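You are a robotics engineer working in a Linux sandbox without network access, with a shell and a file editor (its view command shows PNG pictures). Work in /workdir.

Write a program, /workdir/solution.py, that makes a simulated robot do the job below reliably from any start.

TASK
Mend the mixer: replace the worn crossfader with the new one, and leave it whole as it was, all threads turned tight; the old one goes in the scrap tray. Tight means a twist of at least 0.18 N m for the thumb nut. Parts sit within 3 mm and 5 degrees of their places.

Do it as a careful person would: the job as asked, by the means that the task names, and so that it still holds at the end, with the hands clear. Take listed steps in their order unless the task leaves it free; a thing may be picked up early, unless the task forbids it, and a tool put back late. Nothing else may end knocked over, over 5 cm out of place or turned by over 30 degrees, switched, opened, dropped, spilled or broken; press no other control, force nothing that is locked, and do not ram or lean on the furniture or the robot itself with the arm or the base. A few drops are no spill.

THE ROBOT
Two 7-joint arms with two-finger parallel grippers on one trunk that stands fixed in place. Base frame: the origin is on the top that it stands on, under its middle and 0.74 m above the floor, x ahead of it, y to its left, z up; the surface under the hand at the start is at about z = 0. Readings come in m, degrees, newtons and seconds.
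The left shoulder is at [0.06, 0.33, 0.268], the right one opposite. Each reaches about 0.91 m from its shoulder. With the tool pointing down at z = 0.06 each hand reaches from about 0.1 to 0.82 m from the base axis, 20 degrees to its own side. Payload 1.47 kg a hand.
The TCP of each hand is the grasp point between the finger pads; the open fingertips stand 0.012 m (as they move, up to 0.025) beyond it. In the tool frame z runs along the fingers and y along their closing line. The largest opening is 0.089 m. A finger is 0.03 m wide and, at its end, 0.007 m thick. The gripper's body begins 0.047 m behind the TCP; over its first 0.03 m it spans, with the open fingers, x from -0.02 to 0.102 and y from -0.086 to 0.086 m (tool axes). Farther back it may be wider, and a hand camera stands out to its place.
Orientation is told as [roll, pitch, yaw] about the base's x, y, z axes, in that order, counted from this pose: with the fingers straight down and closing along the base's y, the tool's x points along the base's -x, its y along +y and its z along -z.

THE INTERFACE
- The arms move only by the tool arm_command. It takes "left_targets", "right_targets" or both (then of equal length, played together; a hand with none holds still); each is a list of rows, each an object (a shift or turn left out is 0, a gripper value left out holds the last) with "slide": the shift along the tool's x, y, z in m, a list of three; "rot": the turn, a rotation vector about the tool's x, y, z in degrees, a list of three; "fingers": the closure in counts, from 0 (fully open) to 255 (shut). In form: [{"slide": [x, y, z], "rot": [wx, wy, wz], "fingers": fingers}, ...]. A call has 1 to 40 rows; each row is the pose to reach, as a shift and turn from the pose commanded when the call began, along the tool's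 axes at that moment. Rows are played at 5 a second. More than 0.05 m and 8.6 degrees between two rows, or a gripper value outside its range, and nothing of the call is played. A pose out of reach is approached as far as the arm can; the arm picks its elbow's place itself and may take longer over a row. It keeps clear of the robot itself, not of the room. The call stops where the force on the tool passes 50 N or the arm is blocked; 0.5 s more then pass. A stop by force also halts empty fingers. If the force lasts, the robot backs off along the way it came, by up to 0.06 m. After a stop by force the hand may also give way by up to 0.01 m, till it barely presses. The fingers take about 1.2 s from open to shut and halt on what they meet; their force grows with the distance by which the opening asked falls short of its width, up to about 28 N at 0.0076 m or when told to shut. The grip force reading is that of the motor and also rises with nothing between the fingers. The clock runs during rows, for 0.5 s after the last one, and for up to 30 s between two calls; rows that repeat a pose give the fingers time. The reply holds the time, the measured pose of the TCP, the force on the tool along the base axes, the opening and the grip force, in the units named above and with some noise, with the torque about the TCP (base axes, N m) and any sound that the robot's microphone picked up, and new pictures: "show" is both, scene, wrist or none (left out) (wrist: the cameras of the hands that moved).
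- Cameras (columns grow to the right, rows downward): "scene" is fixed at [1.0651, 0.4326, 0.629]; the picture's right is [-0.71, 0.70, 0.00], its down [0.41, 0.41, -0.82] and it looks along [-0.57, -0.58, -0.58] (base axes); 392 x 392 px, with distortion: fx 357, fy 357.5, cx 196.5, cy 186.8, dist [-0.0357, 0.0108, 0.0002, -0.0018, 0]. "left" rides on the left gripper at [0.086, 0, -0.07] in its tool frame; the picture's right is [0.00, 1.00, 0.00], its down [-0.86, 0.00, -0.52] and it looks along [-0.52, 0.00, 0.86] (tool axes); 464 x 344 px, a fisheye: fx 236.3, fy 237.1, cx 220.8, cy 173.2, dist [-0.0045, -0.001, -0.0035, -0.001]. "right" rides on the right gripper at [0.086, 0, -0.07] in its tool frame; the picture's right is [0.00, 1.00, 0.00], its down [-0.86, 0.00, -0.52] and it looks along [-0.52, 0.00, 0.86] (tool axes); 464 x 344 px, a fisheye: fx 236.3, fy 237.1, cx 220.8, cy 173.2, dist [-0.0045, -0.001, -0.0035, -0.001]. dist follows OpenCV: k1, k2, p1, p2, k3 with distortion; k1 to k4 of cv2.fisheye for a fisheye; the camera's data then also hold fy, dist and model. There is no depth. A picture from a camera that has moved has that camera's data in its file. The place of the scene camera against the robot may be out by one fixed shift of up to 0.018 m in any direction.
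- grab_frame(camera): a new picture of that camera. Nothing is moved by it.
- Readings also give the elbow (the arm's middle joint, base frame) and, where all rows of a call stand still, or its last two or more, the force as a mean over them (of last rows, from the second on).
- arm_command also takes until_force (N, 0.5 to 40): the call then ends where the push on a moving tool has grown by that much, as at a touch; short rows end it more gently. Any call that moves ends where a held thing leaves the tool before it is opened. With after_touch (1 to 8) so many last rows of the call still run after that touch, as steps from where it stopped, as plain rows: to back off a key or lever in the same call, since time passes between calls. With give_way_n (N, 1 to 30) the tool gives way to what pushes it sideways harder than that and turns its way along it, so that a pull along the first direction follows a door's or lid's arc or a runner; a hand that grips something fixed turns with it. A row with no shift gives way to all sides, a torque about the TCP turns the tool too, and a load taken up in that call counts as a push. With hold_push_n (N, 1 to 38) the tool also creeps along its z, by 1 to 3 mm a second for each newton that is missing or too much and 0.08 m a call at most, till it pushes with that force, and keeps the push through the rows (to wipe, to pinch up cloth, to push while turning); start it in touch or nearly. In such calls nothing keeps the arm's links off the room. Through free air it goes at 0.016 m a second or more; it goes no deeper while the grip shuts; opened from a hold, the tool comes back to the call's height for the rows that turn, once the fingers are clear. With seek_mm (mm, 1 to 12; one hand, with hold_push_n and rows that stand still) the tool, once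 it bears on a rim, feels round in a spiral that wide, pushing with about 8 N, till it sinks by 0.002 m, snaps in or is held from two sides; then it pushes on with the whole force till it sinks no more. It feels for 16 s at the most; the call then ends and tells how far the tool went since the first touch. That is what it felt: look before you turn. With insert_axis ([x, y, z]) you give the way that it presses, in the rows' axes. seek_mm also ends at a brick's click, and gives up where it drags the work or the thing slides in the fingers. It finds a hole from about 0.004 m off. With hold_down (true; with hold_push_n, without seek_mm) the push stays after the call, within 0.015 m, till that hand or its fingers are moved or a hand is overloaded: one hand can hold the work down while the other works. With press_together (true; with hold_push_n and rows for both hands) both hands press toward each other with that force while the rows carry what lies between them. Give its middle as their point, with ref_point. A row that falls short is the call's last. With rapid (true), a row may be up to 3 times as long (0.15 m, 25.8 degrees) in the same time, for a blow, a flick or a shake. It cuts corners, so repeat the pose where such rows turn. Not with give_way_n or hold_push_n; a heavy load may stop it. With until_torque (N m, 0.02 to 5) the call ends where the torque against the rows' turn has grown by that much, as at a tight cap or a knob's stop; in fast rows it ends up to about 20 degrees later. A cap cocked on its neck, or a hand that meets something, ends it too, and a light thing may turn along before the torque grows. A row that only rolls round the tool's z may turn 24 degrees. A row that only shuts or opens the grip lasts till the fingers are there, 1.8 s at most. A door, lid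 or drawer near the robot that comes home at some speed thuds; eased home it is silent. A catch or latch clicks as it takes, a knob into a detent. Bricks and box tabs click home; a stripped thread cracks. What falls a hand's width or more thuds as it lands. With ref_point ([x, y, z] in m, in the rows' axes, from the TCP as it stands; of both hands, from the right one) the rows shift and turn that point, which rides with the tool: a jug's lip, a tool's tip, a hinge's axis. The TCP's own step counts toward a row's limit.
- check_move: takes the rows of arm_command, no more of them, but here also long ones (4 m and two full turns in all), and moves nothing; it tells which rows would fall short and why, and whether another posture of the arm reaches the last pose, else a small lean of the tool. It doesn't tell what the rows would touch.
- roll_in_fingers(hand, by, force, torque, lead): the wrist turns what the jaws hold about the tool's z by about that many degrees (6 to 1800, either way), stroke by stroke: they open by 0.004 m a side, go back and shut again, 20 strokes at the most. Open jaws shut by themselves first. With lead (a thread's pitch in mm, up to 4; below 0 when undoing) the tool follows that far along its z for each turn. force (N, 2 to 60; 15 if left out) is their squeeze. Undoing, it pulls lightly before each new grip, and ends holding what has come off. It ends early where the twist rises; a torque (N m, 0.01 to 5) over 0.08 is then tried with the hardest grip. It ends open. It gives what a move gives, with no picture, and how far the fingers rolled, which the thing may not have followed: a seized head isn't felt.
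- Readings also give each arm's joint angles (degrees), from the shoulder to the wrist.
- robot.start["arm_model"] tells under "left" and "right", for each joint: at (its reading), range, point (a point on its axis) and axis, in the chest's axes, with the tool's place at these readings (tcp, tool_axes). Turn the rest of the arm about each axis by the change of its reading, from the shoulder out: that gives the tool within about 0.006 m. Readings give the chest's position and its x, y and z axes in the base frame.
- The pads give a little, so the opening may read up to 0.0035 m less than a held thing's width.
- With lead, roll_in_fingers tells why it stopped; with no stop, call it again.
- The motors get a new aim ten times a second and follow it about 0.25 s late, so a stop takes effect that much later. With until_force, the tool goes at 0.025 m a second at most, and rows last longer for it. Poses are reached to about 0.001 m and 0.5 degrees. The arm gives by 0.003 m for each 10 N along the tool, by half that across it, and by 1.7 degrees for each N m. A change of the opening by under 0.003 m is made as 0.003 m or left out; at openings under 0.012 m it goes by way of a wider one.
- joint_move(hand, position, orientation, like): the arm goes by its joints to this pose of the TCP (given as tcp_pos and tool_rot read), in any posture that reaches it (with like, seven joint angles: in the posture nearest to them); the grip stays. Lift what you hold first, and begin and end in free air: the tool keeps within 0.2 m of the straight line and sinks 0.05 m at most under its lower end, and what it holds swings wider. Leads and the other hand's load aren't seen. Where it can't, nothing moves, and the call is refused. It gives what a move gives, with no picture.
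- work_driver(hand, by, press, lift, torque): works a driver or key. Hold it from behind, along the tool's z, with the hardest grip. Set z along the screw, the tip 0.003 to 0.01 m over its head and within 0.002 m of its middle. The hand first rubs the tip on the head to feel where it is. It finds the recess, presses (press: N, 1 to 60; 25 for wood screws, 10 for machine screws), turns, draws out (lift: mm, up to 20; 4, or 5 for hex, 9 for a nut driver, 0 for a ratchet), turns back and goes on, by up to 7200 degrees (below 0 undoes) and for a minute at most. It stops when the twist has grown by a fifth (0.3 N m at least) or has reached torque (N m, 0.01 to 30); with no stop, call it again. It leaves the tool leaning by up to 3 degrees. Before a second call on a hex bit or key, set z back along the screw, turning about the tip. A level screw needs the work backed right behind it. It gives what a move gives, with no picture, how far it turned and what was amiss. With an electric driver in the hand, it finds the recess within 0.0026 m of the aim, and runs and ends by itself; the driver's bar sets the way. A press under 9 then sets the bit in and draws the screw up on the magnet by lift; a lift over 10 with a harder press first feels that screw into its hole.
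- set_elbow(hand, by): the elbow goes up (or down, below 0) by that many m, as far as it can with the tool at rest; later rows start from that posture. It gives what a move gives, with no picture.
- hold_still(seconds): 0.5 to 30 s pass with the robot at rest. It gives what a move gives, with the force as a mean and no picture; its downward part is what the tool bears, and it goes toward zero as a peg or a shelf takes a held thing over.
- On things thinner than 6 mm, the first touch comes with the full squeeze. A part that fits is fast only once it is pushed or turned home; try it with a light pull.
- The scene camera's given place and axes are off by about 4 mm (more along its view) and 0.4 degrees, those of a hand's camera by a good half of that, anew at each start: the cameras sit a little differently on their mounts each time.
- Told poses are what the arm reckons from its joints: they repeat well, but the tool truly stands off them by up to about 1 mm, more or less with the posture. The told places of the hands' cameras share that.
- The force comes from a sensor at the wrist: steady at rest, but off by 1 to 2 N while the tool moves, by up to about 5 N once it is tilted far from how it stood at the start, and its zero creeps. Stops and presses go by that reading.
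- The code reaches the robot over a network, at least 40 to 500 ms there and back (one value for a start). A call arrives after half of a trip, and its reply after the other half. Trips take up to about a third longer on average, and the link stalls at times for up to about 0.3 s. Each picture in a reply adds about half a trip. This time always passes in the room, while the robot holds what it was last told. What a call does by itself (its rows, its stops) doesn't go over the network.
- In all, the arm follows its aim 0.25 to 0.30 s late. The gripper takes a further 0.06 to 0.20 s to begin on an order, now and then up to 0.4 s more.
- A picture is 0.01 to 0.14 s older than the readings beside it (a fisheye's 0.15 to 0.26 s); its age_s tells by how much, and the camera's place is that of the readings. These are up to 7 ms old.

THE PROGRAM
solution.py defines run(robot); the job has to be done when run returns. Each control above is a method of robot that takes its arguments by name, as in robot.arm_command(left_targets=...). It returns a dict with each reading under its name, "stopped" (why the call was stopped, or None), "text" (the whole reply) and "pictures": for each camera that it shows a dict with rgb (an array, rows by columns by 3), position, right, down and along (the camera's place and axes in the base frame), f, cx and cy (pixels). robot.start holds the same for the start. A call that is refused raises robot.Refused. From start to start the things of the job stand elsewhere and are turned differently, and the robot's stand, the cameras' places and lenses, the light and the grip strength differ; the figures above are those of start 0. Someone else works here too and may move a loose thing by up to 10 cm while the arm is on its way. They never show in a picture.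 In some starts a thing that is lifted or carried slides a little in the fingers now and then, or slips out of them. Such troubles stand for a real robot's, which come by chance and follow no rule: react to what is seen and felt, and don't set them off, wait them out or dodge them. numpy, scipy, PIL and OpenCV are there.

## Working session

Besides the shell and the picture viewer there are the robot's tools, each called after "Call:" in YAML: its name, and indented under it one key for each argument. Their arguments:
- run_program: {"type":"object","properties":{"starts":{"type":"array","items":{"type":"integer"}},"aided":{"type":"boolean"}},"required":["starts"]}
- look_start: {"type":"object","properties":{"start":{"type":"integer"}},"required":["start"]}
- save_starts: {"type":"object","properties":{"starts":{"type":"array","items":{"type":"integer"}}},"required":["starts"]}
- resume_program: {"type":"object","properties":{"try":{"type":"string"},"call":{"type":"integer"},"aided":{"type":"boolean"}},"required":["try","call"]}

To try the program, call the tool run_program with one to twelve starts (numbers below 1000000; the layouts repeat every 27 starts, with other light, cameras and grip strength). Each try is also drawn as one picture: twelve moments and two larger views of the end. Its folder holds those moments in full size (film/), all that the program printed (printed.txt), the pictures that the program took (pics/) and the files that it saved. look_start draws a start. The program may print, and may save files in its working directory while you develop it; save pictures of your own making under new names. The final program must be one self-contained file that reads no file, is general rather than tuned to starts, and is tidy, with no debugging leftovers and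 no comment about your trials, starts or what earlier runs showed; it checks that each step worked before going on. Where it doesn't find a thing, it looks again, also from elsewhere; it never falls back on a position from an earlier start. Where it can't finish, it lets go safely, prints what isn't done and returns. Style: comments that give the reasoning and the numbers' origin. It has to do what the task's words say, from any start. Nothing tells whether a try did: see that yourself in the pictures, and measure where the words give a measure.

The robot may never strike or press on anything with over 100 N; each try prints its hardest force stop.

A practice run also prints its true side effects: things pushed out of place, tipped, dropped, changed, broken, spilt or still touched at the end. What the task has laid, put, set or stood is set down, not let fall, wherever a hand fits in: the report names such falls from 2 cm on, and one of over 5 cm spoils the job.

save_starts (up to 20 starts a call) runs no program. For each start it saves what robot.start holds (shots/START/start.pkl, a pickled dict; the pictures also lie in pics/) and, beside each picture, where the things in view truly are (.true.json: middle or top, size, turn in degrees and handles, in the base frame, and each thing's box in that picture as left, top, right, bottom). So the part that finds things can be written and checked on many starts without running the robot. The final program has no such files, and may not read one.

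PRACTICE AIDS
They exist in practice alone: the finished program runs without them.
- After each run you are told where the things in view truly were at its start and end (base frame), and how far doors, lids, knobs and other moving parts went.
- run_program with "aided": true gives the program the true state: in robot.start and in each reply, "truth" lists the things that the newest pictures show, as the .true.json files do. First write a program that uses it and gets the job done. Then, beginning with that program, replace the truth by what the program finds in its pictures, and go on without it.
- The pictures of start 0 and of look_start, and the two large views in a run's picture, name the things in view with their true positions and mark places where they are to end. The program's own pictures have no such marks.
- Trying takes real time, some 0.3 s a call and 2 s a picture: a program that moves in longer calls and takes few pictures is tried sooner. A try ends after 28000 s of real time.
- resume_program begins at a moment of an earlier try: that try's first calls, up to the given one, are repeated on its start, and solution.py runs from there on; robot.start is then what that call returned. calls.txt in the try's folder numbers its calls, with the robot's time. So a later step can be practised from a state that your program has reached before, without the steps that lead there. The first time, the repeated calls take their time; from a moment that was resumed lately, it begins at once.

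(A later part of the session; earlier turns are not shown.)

```bash
cd /workdir && ls dev dev/src v && wc -l dev/src/*.py && cat dev/build.sh
```

```text
dev:
bak
build.sh
cal0.npy
e1.py
e2.py
e3.py
e4.py
e5.py
e6.py
e7.py
fit0.py
harness.py
kin0.py
layouts.py
lg.sh
lib0.py
lib1.py
me.npy
mock.py
off.py
sol.py
src
sub.py
vis0.py
x1.py
x2.py
x3.py
x4.py

dev/src:
a_geometry.py
b_robot_model.py
c_vision.py
d_things.py
e_arm.py
f_scene.py
g_job.py

v:
a.png
b.png
c.png
c1.py
c2.py
c3.py
col.py
e1.py
lay.py
m.py
m1.py
m2.py
mock.txt
nuts.py
odd.png
s0_left.png
s0_right.png
s0_scene.png
scenes0.png
scenes1.png
scenes2.png
t.py
t1.py
t10.py
t11.py
t12.py
t13.py
t14.py
t2.py
t3.py
t4.py
t5.py
t6.py
t7.py
t8.py
t9.py
w1.py
w2.py
w3.py
  166 dev/src/a_geometry.py
   85 dev/src/b_robot_model.py
  235 dev/src/c_vision.py
  253 dev/src/d_things.py
  170 dev/src/e_arm.py
  403 dev/src/f_scene.py
  596 dev/src/g_job.py
 1908 total
#!/bin/bash
# build.sh [harness files...] : concatenates the modules into solution.py (and dev/sol.py for offline use)
cd /workdir; cat dev/src/[a-z]_*.py > dev/sol.py; cat dev/sol.py "$@" > solution.py
```

```bash
cd /workdir && cat dev/src/a_*.py dev/src/b_*.py dev/src/c_*.py
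```

```text
"""Replace the worn crossfader of the scratch mixer.

The order is the leaflet's: caps, thumb nuts and plate come off, the worn fader goes
into the scrap tray, the new one goes in, then plate, nuts and caps go back on.

Every thing is looked at just before it is handled, and every grasp and path is checked
against a model of the scene made of boxes. Fits are found by touch. A step that goes
wrong raises Trouble and is begun again from what the cameras then show.

Lengths are mm, angles degrees, forces N, torques N m. A pose is a 4 x 4 matrix.
"""
from contextlib import suppress
from functools import cached_property, lru_cache
from itertools import islice, product

import cv2
import numpy as np
from scipy.spatial import KDTree
from scipy.spatial.transform import Rotation


class Trouble(Exception):
    """A step did not go as meant; it may be tried again."""


class GiveUp(Exception):
    """The job cannot be finished."""


# ------------------------------------------------------------------------ geometry

X, Y, Z = np.eye(3)
norm = np.linalg.norm


def unit(v):
    return v / np.maximum(norm(v, axis=-1, keepdims=True), 1e-9)


def pose(place=(0, 0, 0), axes=np.eye(3)):
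    T = np.eye(4)
    T[:3, :3], T[:3, 3] = axes, place
    return T


def turn(axis, degrees=1.0):
    return pose(axes=cv2.Rodrigues(np.radians(degrees * np.asarray(axis, float)))[0])


def at(x, y, z=0, yaw=0):
    return pose((x, y, z)) @ turn(Z, yaw)


def inv(T):
    return pose(-T[:3, :3].T @ T[:3, 3], T[:3, :3].T)


def apply(T, points):
    return np.asarray(points) @ T[:3, :3].T + T[:3, 3]


def rotvec(T):
    return Rotation.from_matrix(T[:3, :3]).as_rotvec(degrees=True)


def yaw_of(T):
    return np.degrees(np.arctan2(T[1, 0], T[0, 0]))


def angle(u, v):
    return np.degrees(np.arccos(np.clip(unit(u) @ unit(v), -1, 1)))


def apart(A, B):
    return norm(A[:3, 3] - B[:3, 3])


def raised(T, by):
    return pose(Z * by) @ T


def backed(T, by):
    """A tool pose drawn back along its fingers."""
    return T @ pose(Z * -by)


def ramp(values, zero, one):
    return np.clip((values - zero) / (one - zero), 0, 1)


class Shape:
    """Boxes, each wrapped in a pad, and balls that cover their surfaces."""

    def __init__(self, frames=(), halves=(), pads=(), balls=()):
        self.frames = np.reshape(frames, (-1, 4, 4))  # these map the world into each box
        self.halves = np.reshape(halves, (-1, 3))
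        self.pads = np.asarray(pads, float)
        self.balls = np.reshape(balls, (-1, 4))  # x, y, z, radius

    def __add__(self, other):
        return Shape(*(np.concatenate([getattr(self, name), getattr(other, name)])
                       for name in ('frames', 'halves', 'pads', 'balls')))

    def moved(self, T):
        balls = self.balls.copy()
        balls[:, :3] = apply(T, balls[:, :3])
        return Shape(self.frames @ inv(T), self.halves, self.pads, balls)

    def local(self, points):
        return self.frames[:, :3, :3] @ points.T + self.frames[:, :3, 3:]

    def depth(self, points):
        """Each point's distance from the shape, below 0 inside it."""
        q = np.abs(self.local(points)) - self.halves[..., None]
        d = np.sqrt((np.maximum(q, 0) ** 2).sum(1)) + np.minimum(q.max(1), 0)
        return (d - self.pads[:, None]).min(0, initial=1e3)

    def gap(self, other):
        return (other.depth(self.balls[:, :3]) - self.balls[:, 3]).min(initial=1e3)

    def bottom(self):
        return (self.balls[:, 2] - self.balls[:, 3]).min()

    def top(self):
        return (self.balls[:, 2] + self.balls[:, 3]).max()

    def hides(self, eye, points, grow=0):
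        """Which points lie behind the shape as seen from the eye (a point on it does not)."""
        hidden = np.zeros(len(points), bool)
        end = 1 - 2 / norm(points - eye, axis=1)
        for frame, half in zip(self.frames, self.halves + self.pads[:, None] + grow):
            start = apply(frame, eye)
            if np.any(np.abs(start) > half):
                way = apply(frame, points) - start + 1e-9
                a, b = (-half - start) / way, (half - start) / way
                hidden |= (np.maximum(np.minimum(a, b).max(1), 0)
                           < np.minimum(np.maximum(a, b).min(1), end))
        return hidden


def box(xs, ys, zs, pad=0, spacing=16):
    low, high = np.sort([xs, ys, zs], axis=1).T
    ticks = [np.linspace(a, b, int(np.ceil((b - a) / spacing)) + 1) for a, b in zip(low, high)]
    points = np.array(list(product(*ticks)))
    points = points[((points == low) | (points == high)).any(1)]
    return Shape(pose(-(low + high) / 2), (high - low) / 2, [pad],
                 np.c_[points, np.full(len(points), pad)])


def block(centre, size, **options):
    return box(*[(c - s / 2, c + s / 2) for c, s in zip(centre, size)], **options)


def rod(a, b, radius):
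    a, b = np.asarray(a, float), np.asarray(b, float)
    z = unit(b - a)
    x = np.eye(3)[np.argmin(np.abs(z))]
    x = unit(x - z * (x @ z))
    y = z[[1, 2, 0]] * x[[2, 0, 1]] - z[[2, 0, 1]] * x[[1, 2, 0]]
    points = np.linspace(a, b, int(2 * norm(b - a) / radius) + 2)
    return Shape(inv(pose((a + b) / 2, np.c_[x, y, z])), (0, 0, norm(b - a) / 2), [radius],
                 np.c_[points, np.full(len(points), radius)])


def union(shapes):
    return sum(shapes, Shape())


# ------------------------------------------------------------------ the robot's body

SHOULDER = {'left': np.array([60, 330, 268.0]), 'right': np.array([60, -330, 268.0])}
DOWN = np.diag([-1.0, 1, -1, 1])  # the tool's axes at roll, pitch, yaw = 0
CAMERA = np.array([86, 0, -70.0])  # the hand camera in the tool frame
OPEN = 88.7
# Link lengths, from robot.start["arm_model"].
UPPER_ARM, FOREARM, WRIST_OFFSET, WRIST_TO_TCP = 297.7, 351.2, 76, 247
FOLDED, REACH = 138, 632  # shoulder to wrist; near its ends, 125 and 649, the arm follows poorly
SPIN = 140  # the last joint turns further, but then the arm swings its elbow out


def tip_length(opening):
    """How far the fingertips stand beyond the TCP: they swing forward as they close."""
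    return np.interp(opening, [0, 12, 23, 33, 47, 68, OPEN],
                     [24.8, 25.6, 25.8, 25.2, 23.8, 19.9, 12.8])


@lru_cache(None)
def gripper_shape(opening):
    """The hand in its tool frame. All but the fingers' ends carry a pad for safety."""
    tip, y = tip_length(opening), opening / 2
    knuckle = max(58, y + 38)
    parts = [box((-20, 20), (-knuckle, knuckle), (-50, -85), pad=4, spacing=22),
             box((-12, 12), (-22, 22), (-80, -140), pad=30, spacing=30),
             box((70, 102), (-17, 17), (-52, -88), pad=5, spacing=20),
             box((30, 80), (-12, 12), (-85, -125), pad=8, spacing=25),
             rod(Z * -150, Z * -WRIST_TO_TCP, 50)]
    for side in (-1, 1):
        parts += [box((-15, 15), (side * y, side * (y + 7)), (tip, tip - 20), spacing=7.5),
                  box((-15, 15), (side * y, side * (y + 14)), (tip - 20, tip - 40), spacing=10),
                  box((-15, 15), (side * (y + 4), side * (y + 28)), (tip - 42, -50), pad=3)]
    return union(parts)


class Posture:
    """The elbow-up posture that the arm takes for a tool pose."""

    def __init__(self, side, T):
        self.T, self.shoulder, z = T, SHOULDER[side], T[:3, 2]
        self.flange = T[:3, 3] - WRIST_TO_TCP * z
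        back = self.shoulder - self.flange
        for _ in range(4):  # the wrist's offset points back along the forearm
            offset = unit(back - z * (back @ z))
            self.wrist = self.flange + WRIST_OFFSET * offset
            self.stretch = norm(self.wrist - self.shoulder)
            line = (self.wrist - self.shoulder) / self.stretch
            up = unit(Z - line * line[2])
            along = (UPPER_ARM ** 2 + self.stretch ** 2 - FOREARM ** 2) / (2 * self.stretch)
            self.elbow = (self.shoulder + along * line
                          + np.sqrt(max(UPPER_ARM ** 2 - along ** 2, 0)) * up)
            forearm = unit(self.elbow - self.wrist)
            # The forearm's axis passes the elbow 77.5 mm to the outside.
            back = 0.975 * forearm + 0.221 * unit(up - forearm * (up @ forearm))
        self.spin = np.degrees(np.arctan2(-back @ T[:3, 1], -back @ T[:3, 0]))
        self.bend = angle(-back, z)  # near 0 the wrist is singular
        # By check_move, the robot keeps these parts of a hand this far from the other shoulder.
        keep = (self.flange, 200), (apply(T, CAMERA), 180), (T[:3, 3], 215)
        self.room = min(np.hypot(x - self.shoulder[0], y + self.shoulder[1]) - far for (x, y, _), far in keep)

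    def possible(self, slack=0):
        return (FOLDED - slack < self.stretch < REACH + slack and abs(self.spin) < SPIN + 2 * slack
                and 22 - slack < self.bend < 150 and self.room > -slack)

    def effort(self):
        """A cost that favours an upright tool, a bent arm and a centred last joint."""
        return (angle(self.T[:3, 2], -Z) + max(self.stretch - 600, 260 - self.stretch, 0) / 5
                + (self.spin / 50) ** 2)

    def shape(self, opening, elbow=None):
        elbow = self.elbow if elbow is None else elbow
        return (gripper_shape(round(opening)).moved(self.T) + rod(self.flange, self.wrist, 50)
                + rod(self.wrist, elbow, 52) + rod(elbow, (elbow + self.shoulder) / 2, 56))


def tool_axes(yaw, tilt=0):
    """Fingers down, then tilted about their closing line; a tilt above 0 lifts the camera."""
    return turn(Z, yaw) @ turn(Y, tilt) @ DOWN


# The arms' columns, and the pole with its clamp that stands between them.
STAND = union([rod(s * (1, 1, 0), s, 65) for s in SHOULDER.values()]
              + [rod((0, 0, 0), (-130, 0, 700), 30), box((-90, 60), (-35, 35), (0, 70), pad=5)])


# -------------------------------------------------------------------------- pictures

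def table_tint(rgb):
    """The table's colour as log ratios red / green and blue / green: the white balance."""
    f = cv2.GaussianBlur(rgb.astype(np.float32), (0, 0), 1.5) + 4
    tints = np.log(f[..., ::2] / f[..., 1:2])[f[..., 1] > 50]
    tint = np.array([-0.2, -0.17])  # the usual grey green
    for radius in (0.2, 0.12, 0.08):
        near = tints[norm(tints - tint, axis=1) < radius]
        if len(near) > 500:
            tint = np.median(near, axis=0)
    return tint


def closed(image, size):
    """The image with its dark spots filled, up to that size."""
    return cv2.morphologyEx(image, cv2.MORPH_CLOSE, np.ones((size, size)))


class View:
    """One picture, where it was taken from, and what of the robot stood in its way."""

    def __init__(self, picture, mount, tint, screen):
        u, _, v = np.linalg.svd(np.transpose([picture[k] for k in ('right', 'down', 'along')]))
        self.T = pose(np.multiply(picture['position'], 1000), u @ v) @ mount
        self.rgb, self.tint, self.screen = picture['rgb'], tint, screen
        self.focal = np.array([picture['f'], picture['fy']])
        self.centre = np.array([picture['cx'], picture['cy']])
        self.dist, self.fisheye = picture['dist'], picture['model'] == 'fisheye'
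        self.glaring = (self.rgb[..., 1] > 245).mean() > 0.3  # too bright to tell colours

    def project(self, points):
        x, y, z = apply(inv(self.T), points).T
        k = self.dist
        if self.fisheye:
            r = np.hypot(x, y) + 1e-9
            t = np.arctan2(r, z)
            scale = t * np.polyval([k[3], k[2], k[1], k[0], 1], t * t) / r
        else:
            z = np.maximum(z, 1)
            scale = np.polyval([k[4], k[1], k[0], 1], np.minimum((x * x + y * y) / z ** 2, 2)) / z
        return np.c_[x, y] * scale[:, None] * self.focal + self.centre

    def sees(self, points, things=Shape()):
        uv, eye = self.project(points), self.T[:3, 3]
        seen = ((uv > 3) & (uv < np.subtract(self.rgb.shape[1::-1], 4))).all(1)
        if self.fisheye:  # the lens leaves the picture's corners black
            seen &= norm((uv - self.centre) / self.focal, axis=1) < 1.03
        inside = points[seen]
        seen[seen] = ~(self.screen.hides(eye, inside, grow=2) | things.hides(eye, inside))
        return seen

    def sample(self, channel, uv):
        uv = uv.astype(np.float32)
        return cv2.remap(self.channels[channel], uv[..., 0], uv[..., 1], cv2.INTER_LINEAR,
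                         borderMode=cv2.BORDER_REPLICATE)

    def read(self, channel, points):
        return self.sample(channel, self.project(points)[None])[0]

    @cached_property
    def channels(self):
        """How much each pixel looks like each material, from 0 to 1, and its brightness.

        Colours are log ratios against the table's, so that light and shade drop out.
        In (warm, cool): grey is (0.23, 0.16), paper (0.27, 0.05), wood (0.5, -0.2),
        brass (0.5, -0.8), red (1.3, 0.1) and blue (-0.5, 0.8). White lettering is closed over.
        """
        f = cv2.GaussianBlur(self.rgb.astype(np.float32), (0, 0), 0.7) + 4
        warm, cool = np.moveaxis(np.log(f[..., ::2] / f[..., 1:2]) - self.tint, 2, 0)
        warm, cool, grey = warm.astype(np.float32), cool.astype(np.float32), f.mean(2)
        table = ramp(np.hypot(warm, cool), 0.2, 0.11)
        lit = grey[(table > 0.5) & (grey > 40)]
        level = float(np.median(lit)) if len(lit) > 500 else 110.0
        shade = np.log(grey / level + 0.1) - 0.1
        table *= ramp(shade, -1.5, -1.1)
        plain = ramp(np.hypot(warm - 0.23, cool - 0.13), 0.22, 0.12)
        coloured = ramp(shade, -1.9, -1.5)  # in the black, colour is only noise
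        glare = 0.5 * ramp(shade, 0.25, 0.45) * (1 - table)  # shiny faces turn white: no vote either way
        shade_around, table_around = closed(shade, 55), closed(table, 55)
        return {
            'shade': shade,
            'table': table,
            'plain': plain,
            'light': ramp(shade, -0.6, 0.6),
            'paper': ramp(np.hypot(warm - 0.27, cool - 0.04), 0.2, 0.1) * ramp(shade, -0.7, -0.3),
            'red': closed(ramp(warm + cool, 0.45, 0.95) * ramp(warm, 0.4, 0.7) * coloured, 9),
            'brass': np.maximum(ramp(-cool, 0.05, 0.5) * ramp(warm, 0.05, 0.25) * coloured, glare),
            'brown': closed(ramp(warm - cool, 0.25, 0.55) * ramp(warm, 1.05, 0.85) * coloured, 9),
            'blue': np.maximum(closed(ramp(cool - warm, 0.15, 0.6) * coloured, 11), glare),
            'black': np.maximum(ramp(shade_around - shade, 0.35, 0.95), plain * table_around),
        }


def plan_view(views, channels, xs, ys, z, things):
    """Maps of the plane at height z: +1 for each view that shows the material, -1 if not."""
    points = np.stack(np.broadcast_arrays(xs[:, None], ys[None], z), -1).reshape(-1, 3)
    maps = {channel: np.zeros((len(xs), len(ys)), np.float32) for channel in channels}
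    for view in [view for view in views if not view.glaring] or views:
        seen = view.sees(points, things).reshape(len(xs), len(ys))
        uv = view.project(points).reshape(len(xs), len(ys), 2)
        for channel in channels:
            maps[channel] += seen * (2 * view.sample(channel, uv) - 1)
    return maps


def sweep(views, pattern, centre, radius, step, yaws, floor=0, things=Shape(), count=4):
    """The places on a level where a pattern fits the views best, as (score, pose).

    A pattern is a list of (material, height, points, weight): a weight above 0 wants
    that material at those points, one below 0 wants anything else.
    """
    n = int(radius / step)
    rim = int(max(norm(points, axis=1).max() for _, _, points, _ in pattern) / step) + 1
    xs, ys = (c + step * np.arange(-n - rim, n + rim + 1) for c in centre[:2])
    maps = {z: plan_view(views, {c for c, h, _, _ in pattern if h == z}, xs, ys, floor + z, things)
            for z in {z for _, z, _, _ in pattern}}
    scores = np.zeros((len(yaws), 2 * n + 1, 2 * n + 1), np.float32)
    for score, yaw in zip(scores, yaws):
        for channel, z, points, weight in pattern:
            votes = maps[z][channel] * (weight / len(points))
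            for i, j in np.rint(points @ turn(Z, -yaw)[:2, :2] / step).astype(int) + rim:
                score += votes[i:i + 2 * n + 1, j:j + 2 * n + 1]
    best, found = scores.max(0) / sum(abs(weight) for *_, weight in pattern), []
    for _ in range(count):
        i, j = np.unravel_index(best.argmax(), best.shape)
        found.append((best[i, j], at(xs[rim + i], ys[rim + j], floor, yaws[scores[:, i, j].argmax()])))
        best[max(i - rim // 2, 0):i + rim // 2 + 1, max(j - rim // 2, 0):j + rim // 2 + 1] = -9
    return found


def patch(xs, ys, step):
    """Points that fill a rectangle."""
    return np.array(list(product(*(np.linspace(a, b, int((b - a) / step) + 1) for a, b in (xs, ys)))))


def corners(x, y, length, width):
    return [(x + i * length / 2, y + j * width / 2) for i, j in ((-1, -1), (1, -1), (1, 1), (-1, 1))]


def circle(x, y, radius, sides=12, start=0):
    a = np.radians(start + np.arange(sides) * 360 / sides)
    return np.c_[x + radius * np.cos(a), y + radius * np.sin(a)]


def edges(polygon, z=None, step=5, skip=()):
    """Points along a polygon's sides, each with its side's direction (n x 6).

    Counterclockwise from the camera, it is brighter within than without.
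    """
    polygon = np.array(polygon, float) if z is None else np.c_[polygon, np.full(len(polygon), z)]
    found = []
    for i, (a, b) in enumerate(zip(polygon, np.roll(polygon, -1, axis=0))):
        n = max(int(norm(b - a) / step), 1)
        if i not in skip:
            found += [np.r_[a + (b - a) * (k + 0.5) / n, unit(b - a)] for k in range(n)]
    return np.array(found)


def border(length, width, step, y=0):
    return edges(corners(0, y, length, width), 0, step)[:, :2]


def find_steps(view, channel, points, ways, radius):
    """Looks across each projected edge point for the channel's step, within radius pixels."""
    uv = view.project(points)
    along = view.project(points + 0.1 * ways) - uv
    along /= norm(along, axis=1, keepdims=True) + 1e-9
    out = along[:, ::-1] * (-1, 1)
    offsets = np.arange(-radius - 1.5, radius + 1.6, 0.5)
    line = uv[:, None] + offsets[:, None] * out[:, None]
    profile, shade = (sum(view.sample(name, line + k * along[:, None]) for k in (-1, 0, 1)) / 3
                      for name in (channel, 'shade'))
    if channel == 'shade':  # a blurred edge lies halfway in brightness, not in its log
        profile = np.exp(shade - shade.max(1, keepdims=True))
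    elif channel == 'brass':  # a nut's side is too dark to have a colour, so its lit top is used
        lit = profile * np.exp(shade)
        profile = lit / (lit.max(1, keepdims=True) + 1e-6) * profile.max(1, keepdims=True)
    steps, offsets = profile[:, :-4] - profile[:, 4:], offsets[2:-2]
    k = np.argmax(steps[:, 1:-1] * np.exp(-0.5 * (offsets[1:-1] / radius) ** 2), axis=1) + 1
    a, b, c = (steps[np.arange(len(k)), k + i] for i in (-1, 0, 1))
    offset = offsets[k] + 0.25 * np.clip((a - c) / np.minimum(a - 2 * b + c, -1e-6), -1, 1)
    return uv + out * offset[:, None], out, (b >= a) & (b >= c) & (b > 0.13)


LEVEL = (6, 6, 0, 0, 0, 4)  # how far a thing that stands level may be off: mm and degrees
MOUNT = (2.5, 2.5, 3, 0.25, 0.25, 0.25)  # the same for a hand's camera, from the task's text


def fit(views, outline, T, channel='shade', spread=LEVEL, things=lambda T: Shape(),
        radii=(8, 6, 4, 2.5, 2, 2), mount=False, within=1):
    """Moves a model until its edges lie on those in the views.

    outline(view, T) gives the model's edges in its own frame. With mount, the views'
    common camera is corrected too. Returns the pose, the share of the visible edge
    points that match, their number, and the camera's correction.
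    """
    def moved(v):
        return pose(v[:3]) @ turn(v[3:])

    def errors(v):
        for view, told in zip(views, cameras):
            view.T = told @ moved(v[6:])
        model = pose(v[:3]) @ T @ pose(axes=(inv(T) @ turn(v[3:6]) @ T)[:3, :3])
        return model, np.concatenate([((view.project(apply(model, own)) - uv) * out).sum(1)
                                      for view, own, uv, out in matches] + [np.zeros(0)])

    cameras, matches, visible = [view.T for view in views], [], 0
    scale = np.r_[spread, np.multiply(MOUNT, mount)]
    free, v = np.flatnonzero(scale), np.zeros(12)
    model, error = errors(v)
    for radius in radii:
        matches, visible, around = [], 0, things(model)
        for view in views:
            own = outline(view, model)
            own = own[view.sees(apply(model, own[:, :3]), around)]
            if len(own):
                uv, out, good = find_steps(view, channel, apply(model, own[:, :3]),
                                           own[:, 3:] @ model[:3, :3].T, radius)
                matches.append((view, own[good, :3], uv[good], out[good]))
                visible += len(own)
        for _ in range(3):  # Gauss-Newton; wrong matches weigh little, and spread is a prior
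            error = errors(v)[1]
            slope = np.transpose([errors(v + 0.01 * scale * np.eye(12)[i])[1] - error
                                  for i in free]) / 0.01
            weighted = slope.T / (1 + (3 * error / radius) ** 2)
            v[free] -= scale[free] * np.linalg.solve(weighted @ slope + np.eye(len(free)),
                                                     weighted @ error + v[free] / scale[free])
        model, error = errors(v)
    for view, told in zip(views, cameras):
        view.T = told
    matched = int((np.abs(error) < within).sum())
    return model, matched / max(visible, 1), matched, moved(v[6:])
```

```bash
cd /workdir && cat dev/src/d_*.py dev/src/e_*.py
```

```text
# ------------------------------------------------------------------------ the things
# Sizes were measured in calibrated pictures. The mixer's frame has its origin on the table
# under its middle; x runs along the crossfader and y towards the knobs.

KNOBS = [(x, y) for x in (-62, 62) for y in (39.4, 70.3, 101.2)]
STUDS = [(-76, -92), (76, -92)]
CHANNELS = [(-46, -26), (46, -26)]
SOCKET = (0, -90)
BOARD, PANEL, DECK = 46, 74, 75  # heights of the circuit board, the knobs' panel, the plate
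PLATE_SEAT = at(0, -62, DECK - 1.5)

MIXER = union(
    [box((-100, 100), (-135, 135), (0, BOARD), spacing=30),
     box((-100, 100), (11, 135), (BOARD, PANEL), spacing=30),
     box((-100, 100), (-135, -131), (BOARD, 72), spacing=30)]
    + [box((x, 0.96 * x), (-135, 11), (BOARD, 72), spacing=30) for x in (-100, 100)]
    + [block((x, y, 82), (13, 13, 16)) for x, y in KNOBS]
    + [block((x, y, 59), (15, 17, 26)) + block((x, y, 77), (5, 5, 11)) for x, y in STUDS]
    + [block((x, y, 57), (15.5, 64, 23)) + block((x, y, 78), (2, 8, 18)) for x, y in CHANNELS]
    + [block((x, SOCKET[1], 53), (6, 26, 14)) for x in (-40, 40)])

PLATE_EDGES = np.vstack(
    [edges(corners(0, 0, 200, 146), 1.5), edges(corners(0, -28, 52, 4)[::-1], 1.5, 4)]
    + [edges(corners(x, y + 62, 4, 52)[::-1], 1.5, 4) for x, y in CHANNELS])
KNOB_EDGES = np.vstack([edges(circle(x, y, 6.3, 8), 90) for x, y in KNOBS])
CLOSED_EDGES = np.vstack([KNOB_EDGES, PLATE_EDGES + np.r_[PLATE_SEAT[:3, 3], 0, 0, 0]])
INSIDE_EDGES = np.vstack([KNOB_EDGES] + [edges(circle(x, y, 8.4, 6, 30), 72, 4) for x, y in STUDS]
                         + [edges(corners(x, y, 15.5, 64), 68.5, 4) for x, y in CHANNELS])
WALL_EDGES = np.vstack([edges([(-95, 5), (95, 5), (95, -131), (-95, -131)], 72, skip=[0]),
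                        edges([(-100, 5), (-100, -135), (100, -135), (100, 5)], 72, skip=[3]),
                        edges([(-94, 11), (94, 11)], PANEL, skip=[1])])


def open_edges(view, T):
    """Of the case's rims only those show well that have a dark face in view below them."""
    towards = unit(apply(inv(T), view.T[:3, 3]) - WALL_EDGES[:, :3])
    facing = (towards * np.cross(WALL_EDGES[:, 3:], Z)).sum(1) > 0.1
    return np.vstack([INSIDE_EDGES, WALL_EDGES[facing]])


PANEL_PATTERN = [('plain', 75, patch((-90, 90), (20, 125), 22), 1.5),
                 ('light', 75, patch((-90, 90), (20, 125), 22), -1),
                 ('light', 90, np.array(KNOBS), 0.6),
                 ('light', 75, border(224, 294, 30), -1),
                 ('table', 40, border(290, 360, 40), 1.5)]
CLOSED_PATTERN = PANEL_PATTERN + [
    ('plain', 75, patch((-92, 92), (-127, 3), 20), 1.5), ('light', 75, patch((-92, 92), (-127, 3), 20), 2.5),
    ('brass', 85, np.vstack([circle(x, y, 7, 4) for x, y in STUDS]), 1)]
OPEN_PATTERN = PANEL_PATTERN + [
    ('light', 70, np.array(list(product((-46, 46), range(-52, 1, 13)))), 1), ('brass', 70, np.array(STUDS), 0.5),
    ('plain', 46, patch((-60, 60), (-110, -60), 20), -1), ('light', 70, border(194, 264, 25), -1.5)]

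TRAY = union([box((-75, 75), (-55, 55), (0, 4), spacing=30)]
             + [box((x, x), (-55, 55), (0, 28), pad=3, spacing=30) for x in (-73, 73)]
             + [box((-75, 75), (y, y), (0, 28), pad=3, spacing=30) for y in (-53, 53)])
TRAY_FLOOR = 4
TRAY_PATTERN = [('red', 30, border(140, 100, 14), 2), ('red', 30, border(110, 70, 18), 1),
                ('red', 30, border(168, 128, 16), -2)]
BLOCK = box((-50, 50), (-25, 25), (0, 12), pad=2, spacing=30)
BLOCK_PATTERN = [('brown', 14, patch((-44, 44), (-19, 19), 11), 3),
                 ('brown', 14, border(118, 68, 14), -2), ('table', 0, border(140, 90, 20), 1)]
# The leaflet is a sheet of 420 x 297 that leans back by 27 degrees on a prop.
LEAFLET = (box((-210, 210), (0, 4), (0, 297), pad=12, spacing=60).moved(at(0, -96) @ turn(X, -27))
           + box((-210, 210), (0, 96), (0, 170), pad=12, spacing=60))
LEAFLET_PATTERN = [('table', 0, patch((-200, 200), (-112, -112), 25), 1),
                   ('table', 0, patch((-200, 200), (-150, -150), 25), 0.5)]
for height in (10, 70, 130, 190, 250):
    sheet = (height * 0.51 - 96,) * 2
    LEAFLET_PATTERN += [('paper', height, patch((-200, 200), sheet, 25), 0.5),
                        ('table', height, patch((-200, 200), sheet, 40), -0.3),
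                        ('paper', height, patch((-228, 228), sheet, 456), -0.3)]


TABLE = box((-1000, 2000), (-1500, 1500), (-200, 0), spacing=3000)
TILTS = (0, 8, -8, 16, -16, 24, -24, 32, -32)


class Grip:
    """A way to hold a part: the tool's pose in the part's frame, and the width it reads."""

    def __init__(self, tool, width, tilt, plan=None):
        self.tool, self.width, self.tilt = tool, width, tilt
        self.opening = min(width + 14, OPEN)
        self.plan = plan or self  # the grip as it was meant, which all choices go by

    def swung(self, by):
        """The part's axes once the hand has tilted by that much more."""
        return pose(axes=(tool_axes(0, self.tilt + by) @ inv(self.tool))[:3, :3])


class Part:
    """Something to take off or put on. Its frame lies in the middle of its main body.

    half: half that body's size. inset: how far above its bottom the fingers end.
    entry: how far above its seat it first meets what it fits on.
    """
    rests = [np.eye(4)]
    yaws = (0, 180)  # the turns that leave it the same
    distance = 150  # for a close look
    sure, enough = 0.65, 0.55  # scores from which no other pose need be tried, and one is believed
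    large = False
    rounding = 0  # how much smaller its outline looks than its box

    def __init__(self, name, colour, seat):
        self.name, self.colour, self.seat = name, colour, seat
        self.T, self.fitted = None, True
        self.settled = False  # it was set down, or seen closely, at T

    @property
    def toppled(self):
        """Does it lie so that no grip from above can put it on its seat?"""
        return self.T[2, 2] < 0.7

    def span(self, axis):
        """The width and the middle that the fingers find along one of its axes."""
        return 2 * np.abs(axis) @ self.half, np.zeros(3)

    def rest_of(self, T):
        return max(self.rests, key=lambda rest: rest[2, :3] @ T[2, :3])

    def lying(self, x, y, floor, yaw, rest):
        return at(x, y, floor - self.shape.moved(rest).bottom(), yaw) @ rest

    def grip(self, rest, yaw, tilt):
        axes = tool_axes(yaw, tilt)
        width, middle = self.span((inv(rest) @ axes)[:3, 1])
        # Tilted, the 30 mm wide finger dips a corner; moved on a little it covers more.
        lean = np.sin(np.radians(tilt))
        low = self.inset - np.abs(rest[2, :3]) @ self.half + 15 * abs(lean)
        tip = apply(rest, middle) + Z * low + 12 * lean * tool_axes(yaw)[:3, 0]
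        return Grip(inv(rest) @ backed(pose(tip) @ axes, tip_length(width)), width, tilt)

    def grips(self, T):
        return [self.grip(self.rest_of(T), yaw, tilt) for yaw in (0, 90, 180, 270) for tilt in TILTS]

    def vertices(self, T):
        return np.array(list(product((-1, 1), repeat=3))) * (self.half - self.rounding)

    def outline(self, view, T):
        vertices = self.vertices(T)
        uv = view.project(apply(T, vertices)).astype(np.float32)
        return edges(vertices[cv2.convexHull(uv, clockwise=True, returnPoints=False)[:, 0]], step=2.5)

    def pattern(self):
        return [(self.colour, 9, circle(0, 0, radius), weight)
                for radius, weight in ((4, 2), (9, 1), (13, 0.4), (23, -1.5))]

    def marks(self, view, T):
        """How well the marks that tell its ends apart agree with a pose."""
        return 0


class Cap(Part):
    half, inset, entry, rounding, sure = np.array([11, 7, 8.5]), 2.5, 9, 0.6, 0.9
    shape = block((0, 0, 0), 2 * half, spacing=8)
    rests = [turn(X, a) for a in (0, 90, 180, 270)] + [turn(Y, a) for a in (90, 270)]

    def marks(self, view, T):
        """A white line runs along its top."""
        line, *sides = (apply(T, [(x, y, 8.5) for x in range(-7, 8, 2)]) for y in (0, -3.5, 3.5))
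        if T[:3, 2] @ unit(view.T[:3, 3] - T[:3, 3]) < 0.25 or not view.sees(line).all():
            return 0
        brighter = view.read('shade', line) - np.maximum(*(view.read('shade', side) for side in sides))
        return np.clip(np.median(brighter) - 0.15, -0.15, 0.3)


class Nut(Part):
    """A twelve-sided disc, 10 mm thick, on a collar."""
    half, inset, entry, sure = np.array([12.4, 12.4, 7.5]), 2.5, 8, 0.85
    shape = block((0, 0, 0), 2 * half, spacing=9)
    rests = [turn(X, a) for a in (0, 90, 180, 270)]
    climb, thread = 0.8 / 360, 6 * 360  # per degree; the stud holds six turns
    undone = 0  # degrees from tight

    def tool_at(self, grip, yaw, more=0):
        """The tool's pose on the nut as it stands on its thread, or when undone by more."""
        return raised(self.T, max(self.undone + more, 0) * self.climb) @ turn(Z, yaw) @ grip.tool

    def grips(self, T):
        if abs(T[2, 2]) < 0.7:
            return super().grips(T)
        return [self.grip(self.rest_of(T), yaw, tilt) for yaw in range(0, 360, 30) for tilt in TILTS]

    def span(self, axis):
        return (15 if abs(axis[2]) > 0.7 else 24.8), np.zeros(3)

    def vertices(self, T):
        """Lying flat, only the disc's upper face is lit well enough to be seen."""
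        rings = [(12.5, 7.5), (12.5, -2.5), (7.2, -7.5)]
        if abs(T[2, 2]) > 0.7:
            rings = [rings[int(T[2, 2] < 0)]]
        return np.array([(x, y, z) for radius, z in rings for x, y in circle(0, 0, radius, 24)])

    def marks(self, view, T):
        """Its hole is dark, and the collar sets that off from the middle of the outline."""
        facing = T[:3, 2] @ unit(view.T[:3, 3] - T[:3, 3])
        if abs(facing) < 0.3:
            return 0.1
        end = 7.5 * np.sign(facing)
        hole, rim = (view.read('shade', apply(T, np.c_[circle(0, 0, r), np.full(12, end)])) for r in (0.6, 3.6))
        return np.clip(0.3 * (np.sort(rim)[1] - hole.mean()), -0.15, 0.3)


class Plate(Part):
    half, inset, entry = np.array([100, 73, 1.5]), 10.5, 15
    shape = block((0, 0, 0), 2 * half, spacing=20) + box((-5, 5), (10, 60), (1.5, 25))
    yaws, distance, large = (0,), 230, True

    def span(self, axis):
        return 10, np.array([0, 24, 0])  # the handle's end nearest to the plate's middle

    def grips(self, T):
        return [self.grip(np.eye(4), yaw, tilt) for yaw in (90, 270) for tilt in TILTS]

    def outline(self, view, T):
        return PLATE_EDGES

    def pattern(self):
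        face = patch((-92, 92), (-65, 65), 22)
        return [('plain', 3, face, 2), ('light', 3, face, 1), ('plain', 3, border(222, 168, 20), -2),
                ('light', 15, patch((0, 0), (15, 55), 10), -0.7)]


class Fader(Part):
    half, inset, entry = np.array([38, 9, 11]), 5, 16
    shape = union([block((0, 0, 0), 2 * half, spacing=10), box((-4, 4), (-1, 1), (11, 29.5))]
                  + [block((x, 0, -14.25), (4, 4, 6.5)) for x in (-22, 22)])
    rests = [turn(X, 90), np.eye(4), turn(X, 270)]
    distance, large, sure, enough = 180, True, 0.95, 0.75
    toppled = False  # the hands can turn it over between them

    def span(self, axis):
        if abs(axis[2]) > 0.7:  # from between its pins to the lever's tip
            return 40.5, Z * 9.25
        return super().span(axis)

    def grip(self, rest, yaw, tilt):
        grip = super().grip(rest, yaw, tilt)
        if grip.width == 40.5:  # the lever is thin and lies halfway up: the fingers go deeper
            grip.tool = inv(rest) @ raised(rest @ grip.tool, -3)
        return grip

    def pattern(self):
        return [(self.colour, 14, patch((-32, 32), (-5, 5), 8), 2),
                (self.colour, 14, border(98, 50, 12), -1.5)]

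    def marks(self, view, T):
        """The grey lever stands on one side, two brass pins on the other."""
        lever = view.read('plain', apply(T, [(x, 0, z) for x in (-2, 0, 2) for z in (19, 22, 25, 28)]))
        pins = view.read('brass', apply(T, [(x, 0, z) for x in (-22, 22) for z in (-14, -16)]))
        return 0.3 * (lever.mean() + pins.mean())


# -------------------------------------------------------------------------- one arm

SHUT = 0
ROW_TURN, ROW_ROLL = 8.3, 23.5  # just under what one row may turn, and roll about the fingers


class Slipped(Trouble):
    """What the hand held is gone."""


def line(A, B, step, twist=None):
    """Poses from A (left out) to B, a row apart. twist picks the way round the tool's z."""
    axis = np.cross(A[:3, 2], B[:3, 2])
    swing = unit(axis) * angle(A[:3, 2], B[:3, 2])
    roll = yaw_of(inv(turn(swing) @ A) @ B)
    if twist is not None:
        roll += 360 * round((twist - roll) / 360)
    n = int(max(apart(A, B) / step, np.hypot(roll, norm(swing)) / ROW_TURN)) + 1
    return [pose(A[:3, 3] + (B[:3, 3] - A[:3, 3]) * f, (turn(swing, f) @ A @ turn(Z, roll * f))[:3, :3])
            for f in np.arange(1, n + 1) / n]


class Arm:
    """An arm's last readings, the pose it was last told, and what it holds."""

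    def __init__(self, robot, side):
        self.robot, self.side = robot, side
        self.heard = ''
        self.read(robot.start)
        self.tare()
        self.aim = self.T
        self.unreachable = []
        self.held = self.grip = None
        self.mount, self.calibrated, self.pressing = np.eye(4), False, False

    def read(self, reply):
        def reading(name):
            return np.array(reply[f'{self.side}_{name}'], float)

        axes = Rotation.from_euler('xyz', reading('tool_rot'), degrees=True).as_matrix()
        self.T = pose(1000 * reading('tcp_pos'), axes) @ DOWN
        self.force, self.torque = reading('wrist_force'), reading('ft_torque')
        self.width, self.elbow = 1000 * float(reading('gripper_width')), 1000 * reading('elbow')
        self.last_joint = reading('joint angles')[6] * (1 if self.side == 'left' else -1)
        self.heard += str(reply.get('heard') or '')

    def tare(self):
        """To be called in free air: the sensor's zero creeps, and changes with the tool's tilt."""
        self.zero_force, self.zero_torque, self.heard = self.force, self.torque, ''

    @property
    def load(self):
        return self.force - self.zero_force

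    def twist(self, point):
        """The torque about the upright through a point, which a tilted tool's TCP lies beside."""
        return (self.torque - self.zero_torque + np.cross(self.T[:3, 3] - point, self.load) / 1000)[2]

    def posture(self, T):
        return Posture(self.side, T)

    def reaches(self, T, slack=0):
        return self.posture(T).possible(slack) and not any(
            apart(T, U) < 70 and norm(rotvec(inv(T) @ U)) < 40 for U in self.unreachable)

    def rows(self, steps):
        """Rows for tool poses; a number among them asks for that opening of the fingers."""
        rows, shift, spin = [], np.zeros(3), np.zeros(3)
        for step in steps:
            row = {}
            if np.ndim(step):
                step = inv(self.aim) @ step
                shift, before, spin = step[:3, 3], spin, rotvec(step)
                if norm(spin - before) > 180:  # carry on past half a turn
                    spin = spin - 360 * unit(spin)
            else:
                row['fingers'] = round(255 * (1 - step / OPEN))
            rows.append({'slide': (shift / 1000).tolist(), 'rot': spin.tolist(), **row})
        return rows

    def play(self, steps, **options):
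        """Runs the steps and tells whether they were stopped or fell far short."""
        for first in range(0, len(steps), 40):
            part = steps[first:first + 40]
            reply = self.robot.arm_command(**{f'{self.side}_targets': self.rows(part)}, **options)
            self.read(reply)
            self.aim = ([self.aim] + [step for step in part if np.ndim(step)])[-1]
            # Rows count from the pose last told, which the robot changes when it stops or
            # yields. Where nothing bends the arm, that pose is the one it stands at.
            short = apart(self.aim, self.T) * (norm(self.force) < 4)
            if reply['stopped'] or short > 3:
                self.aim = self.T
            if self.held:
                self.held.T = self.T @ inv(self.grip.tool)
                if self.width < self.grip.width - 5:
                    raise Slipped(f'the {self.held.name} slipped from the fingers')
            if reply['stopped'] or short > 15:
                return True
        return False

    def move(self, T, step=20, **options):
        return self.play(line(self.aim, T, step), **options)

    def settle(self, T):
        """Moves to T and takes up what the joints' play leaves over."""
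        self.move(T)
        if apart(self.T, T) > 0.7:
            self.aim = self.T
            self.move(T)

    def lower(self, T, beyond, force):
        """Feels down to T and a little beyond; gives the touch's height above T, or None."""
        self.tare()
        near = raised(T, min(4, self.aim[2, 3] - T[2, 3]))
        path = line(self.aim, near, 5) + line(near, raised(T, -beyond), 2)
        return self.T[2, 3] - T[2, 3] if self.play(path, until_force=force) else None

    def bear(self, force):
        """Pushes straight down with that force (pulls, below 0), or until something gives.

        The arm bends like a spring of 1.2 to 3.3 N a millimetre, and in doing so also pushes
        sideways, which would cock a part in its seat. Both are corrected step by step.
        """
        start = self.T
        for _ in range(14):
            excess = self.load - force * Z
            if norm(excess) < 2.5 or apart(self.T, start) > 8:
                return
            self.move(pose(np.clip(excess * (0.2, 0.2, 0.4), -5, 5)) @ self.aim, 3)

    def seek(self, force):
        """Feels round for the hole and presses straight down, however the tool is tilted."""
        self.play([self.aim] * 5, hold_push_n=force, seek_mm=4, insert_axis=(-self.aim[2, :3]).tolist())
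        self.bear(0)
        self.aim = self.T

    def tug(self):
        """Pulls lightly and tells whether the held part stays: 4 mm of give are about 6 N."""
        before = self.force[2]
        self.play([raised(self.aim, 4)] * 2)
        return before - self.force[2] > 2.7

    def let_go(self, back=30):
        opening = self.grip.opening if self.grip else min(self.width + 14, OPEN)
        self.held = self.grip = None
        self.play([opening])
        clear = backed(self.T, back)
        for _ in range(3):
            if apart(self.T, clear) > 4:
                self.move(clear, 12)

    def lift_elbow(self):
        """The elbow drifts outward as the hand moves; the planning takes it to be up."""
        by = Posture(self.side, self.T).elbow[2] - self.elbow[2]
        if by > 8:
            self.read(self.robot.set_elbow(hand=self.side, by=by / 1000))

    def follow(self, path):
        """Plays a long way in pieces, so that the elbow cannot drift far; tells whether it was stopped."""
        for piece in np.array_split(path, len(path) // 9 + 1):
            if self.play(list(piece)):
                return True
            self.lift_elbow()
        return False

    def shape(self):
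        body = Posture(self.side, self.T).shape(self.width, self.elbow)
        return body + self.held.shape.moved(self.held.T) if self.held else body
```

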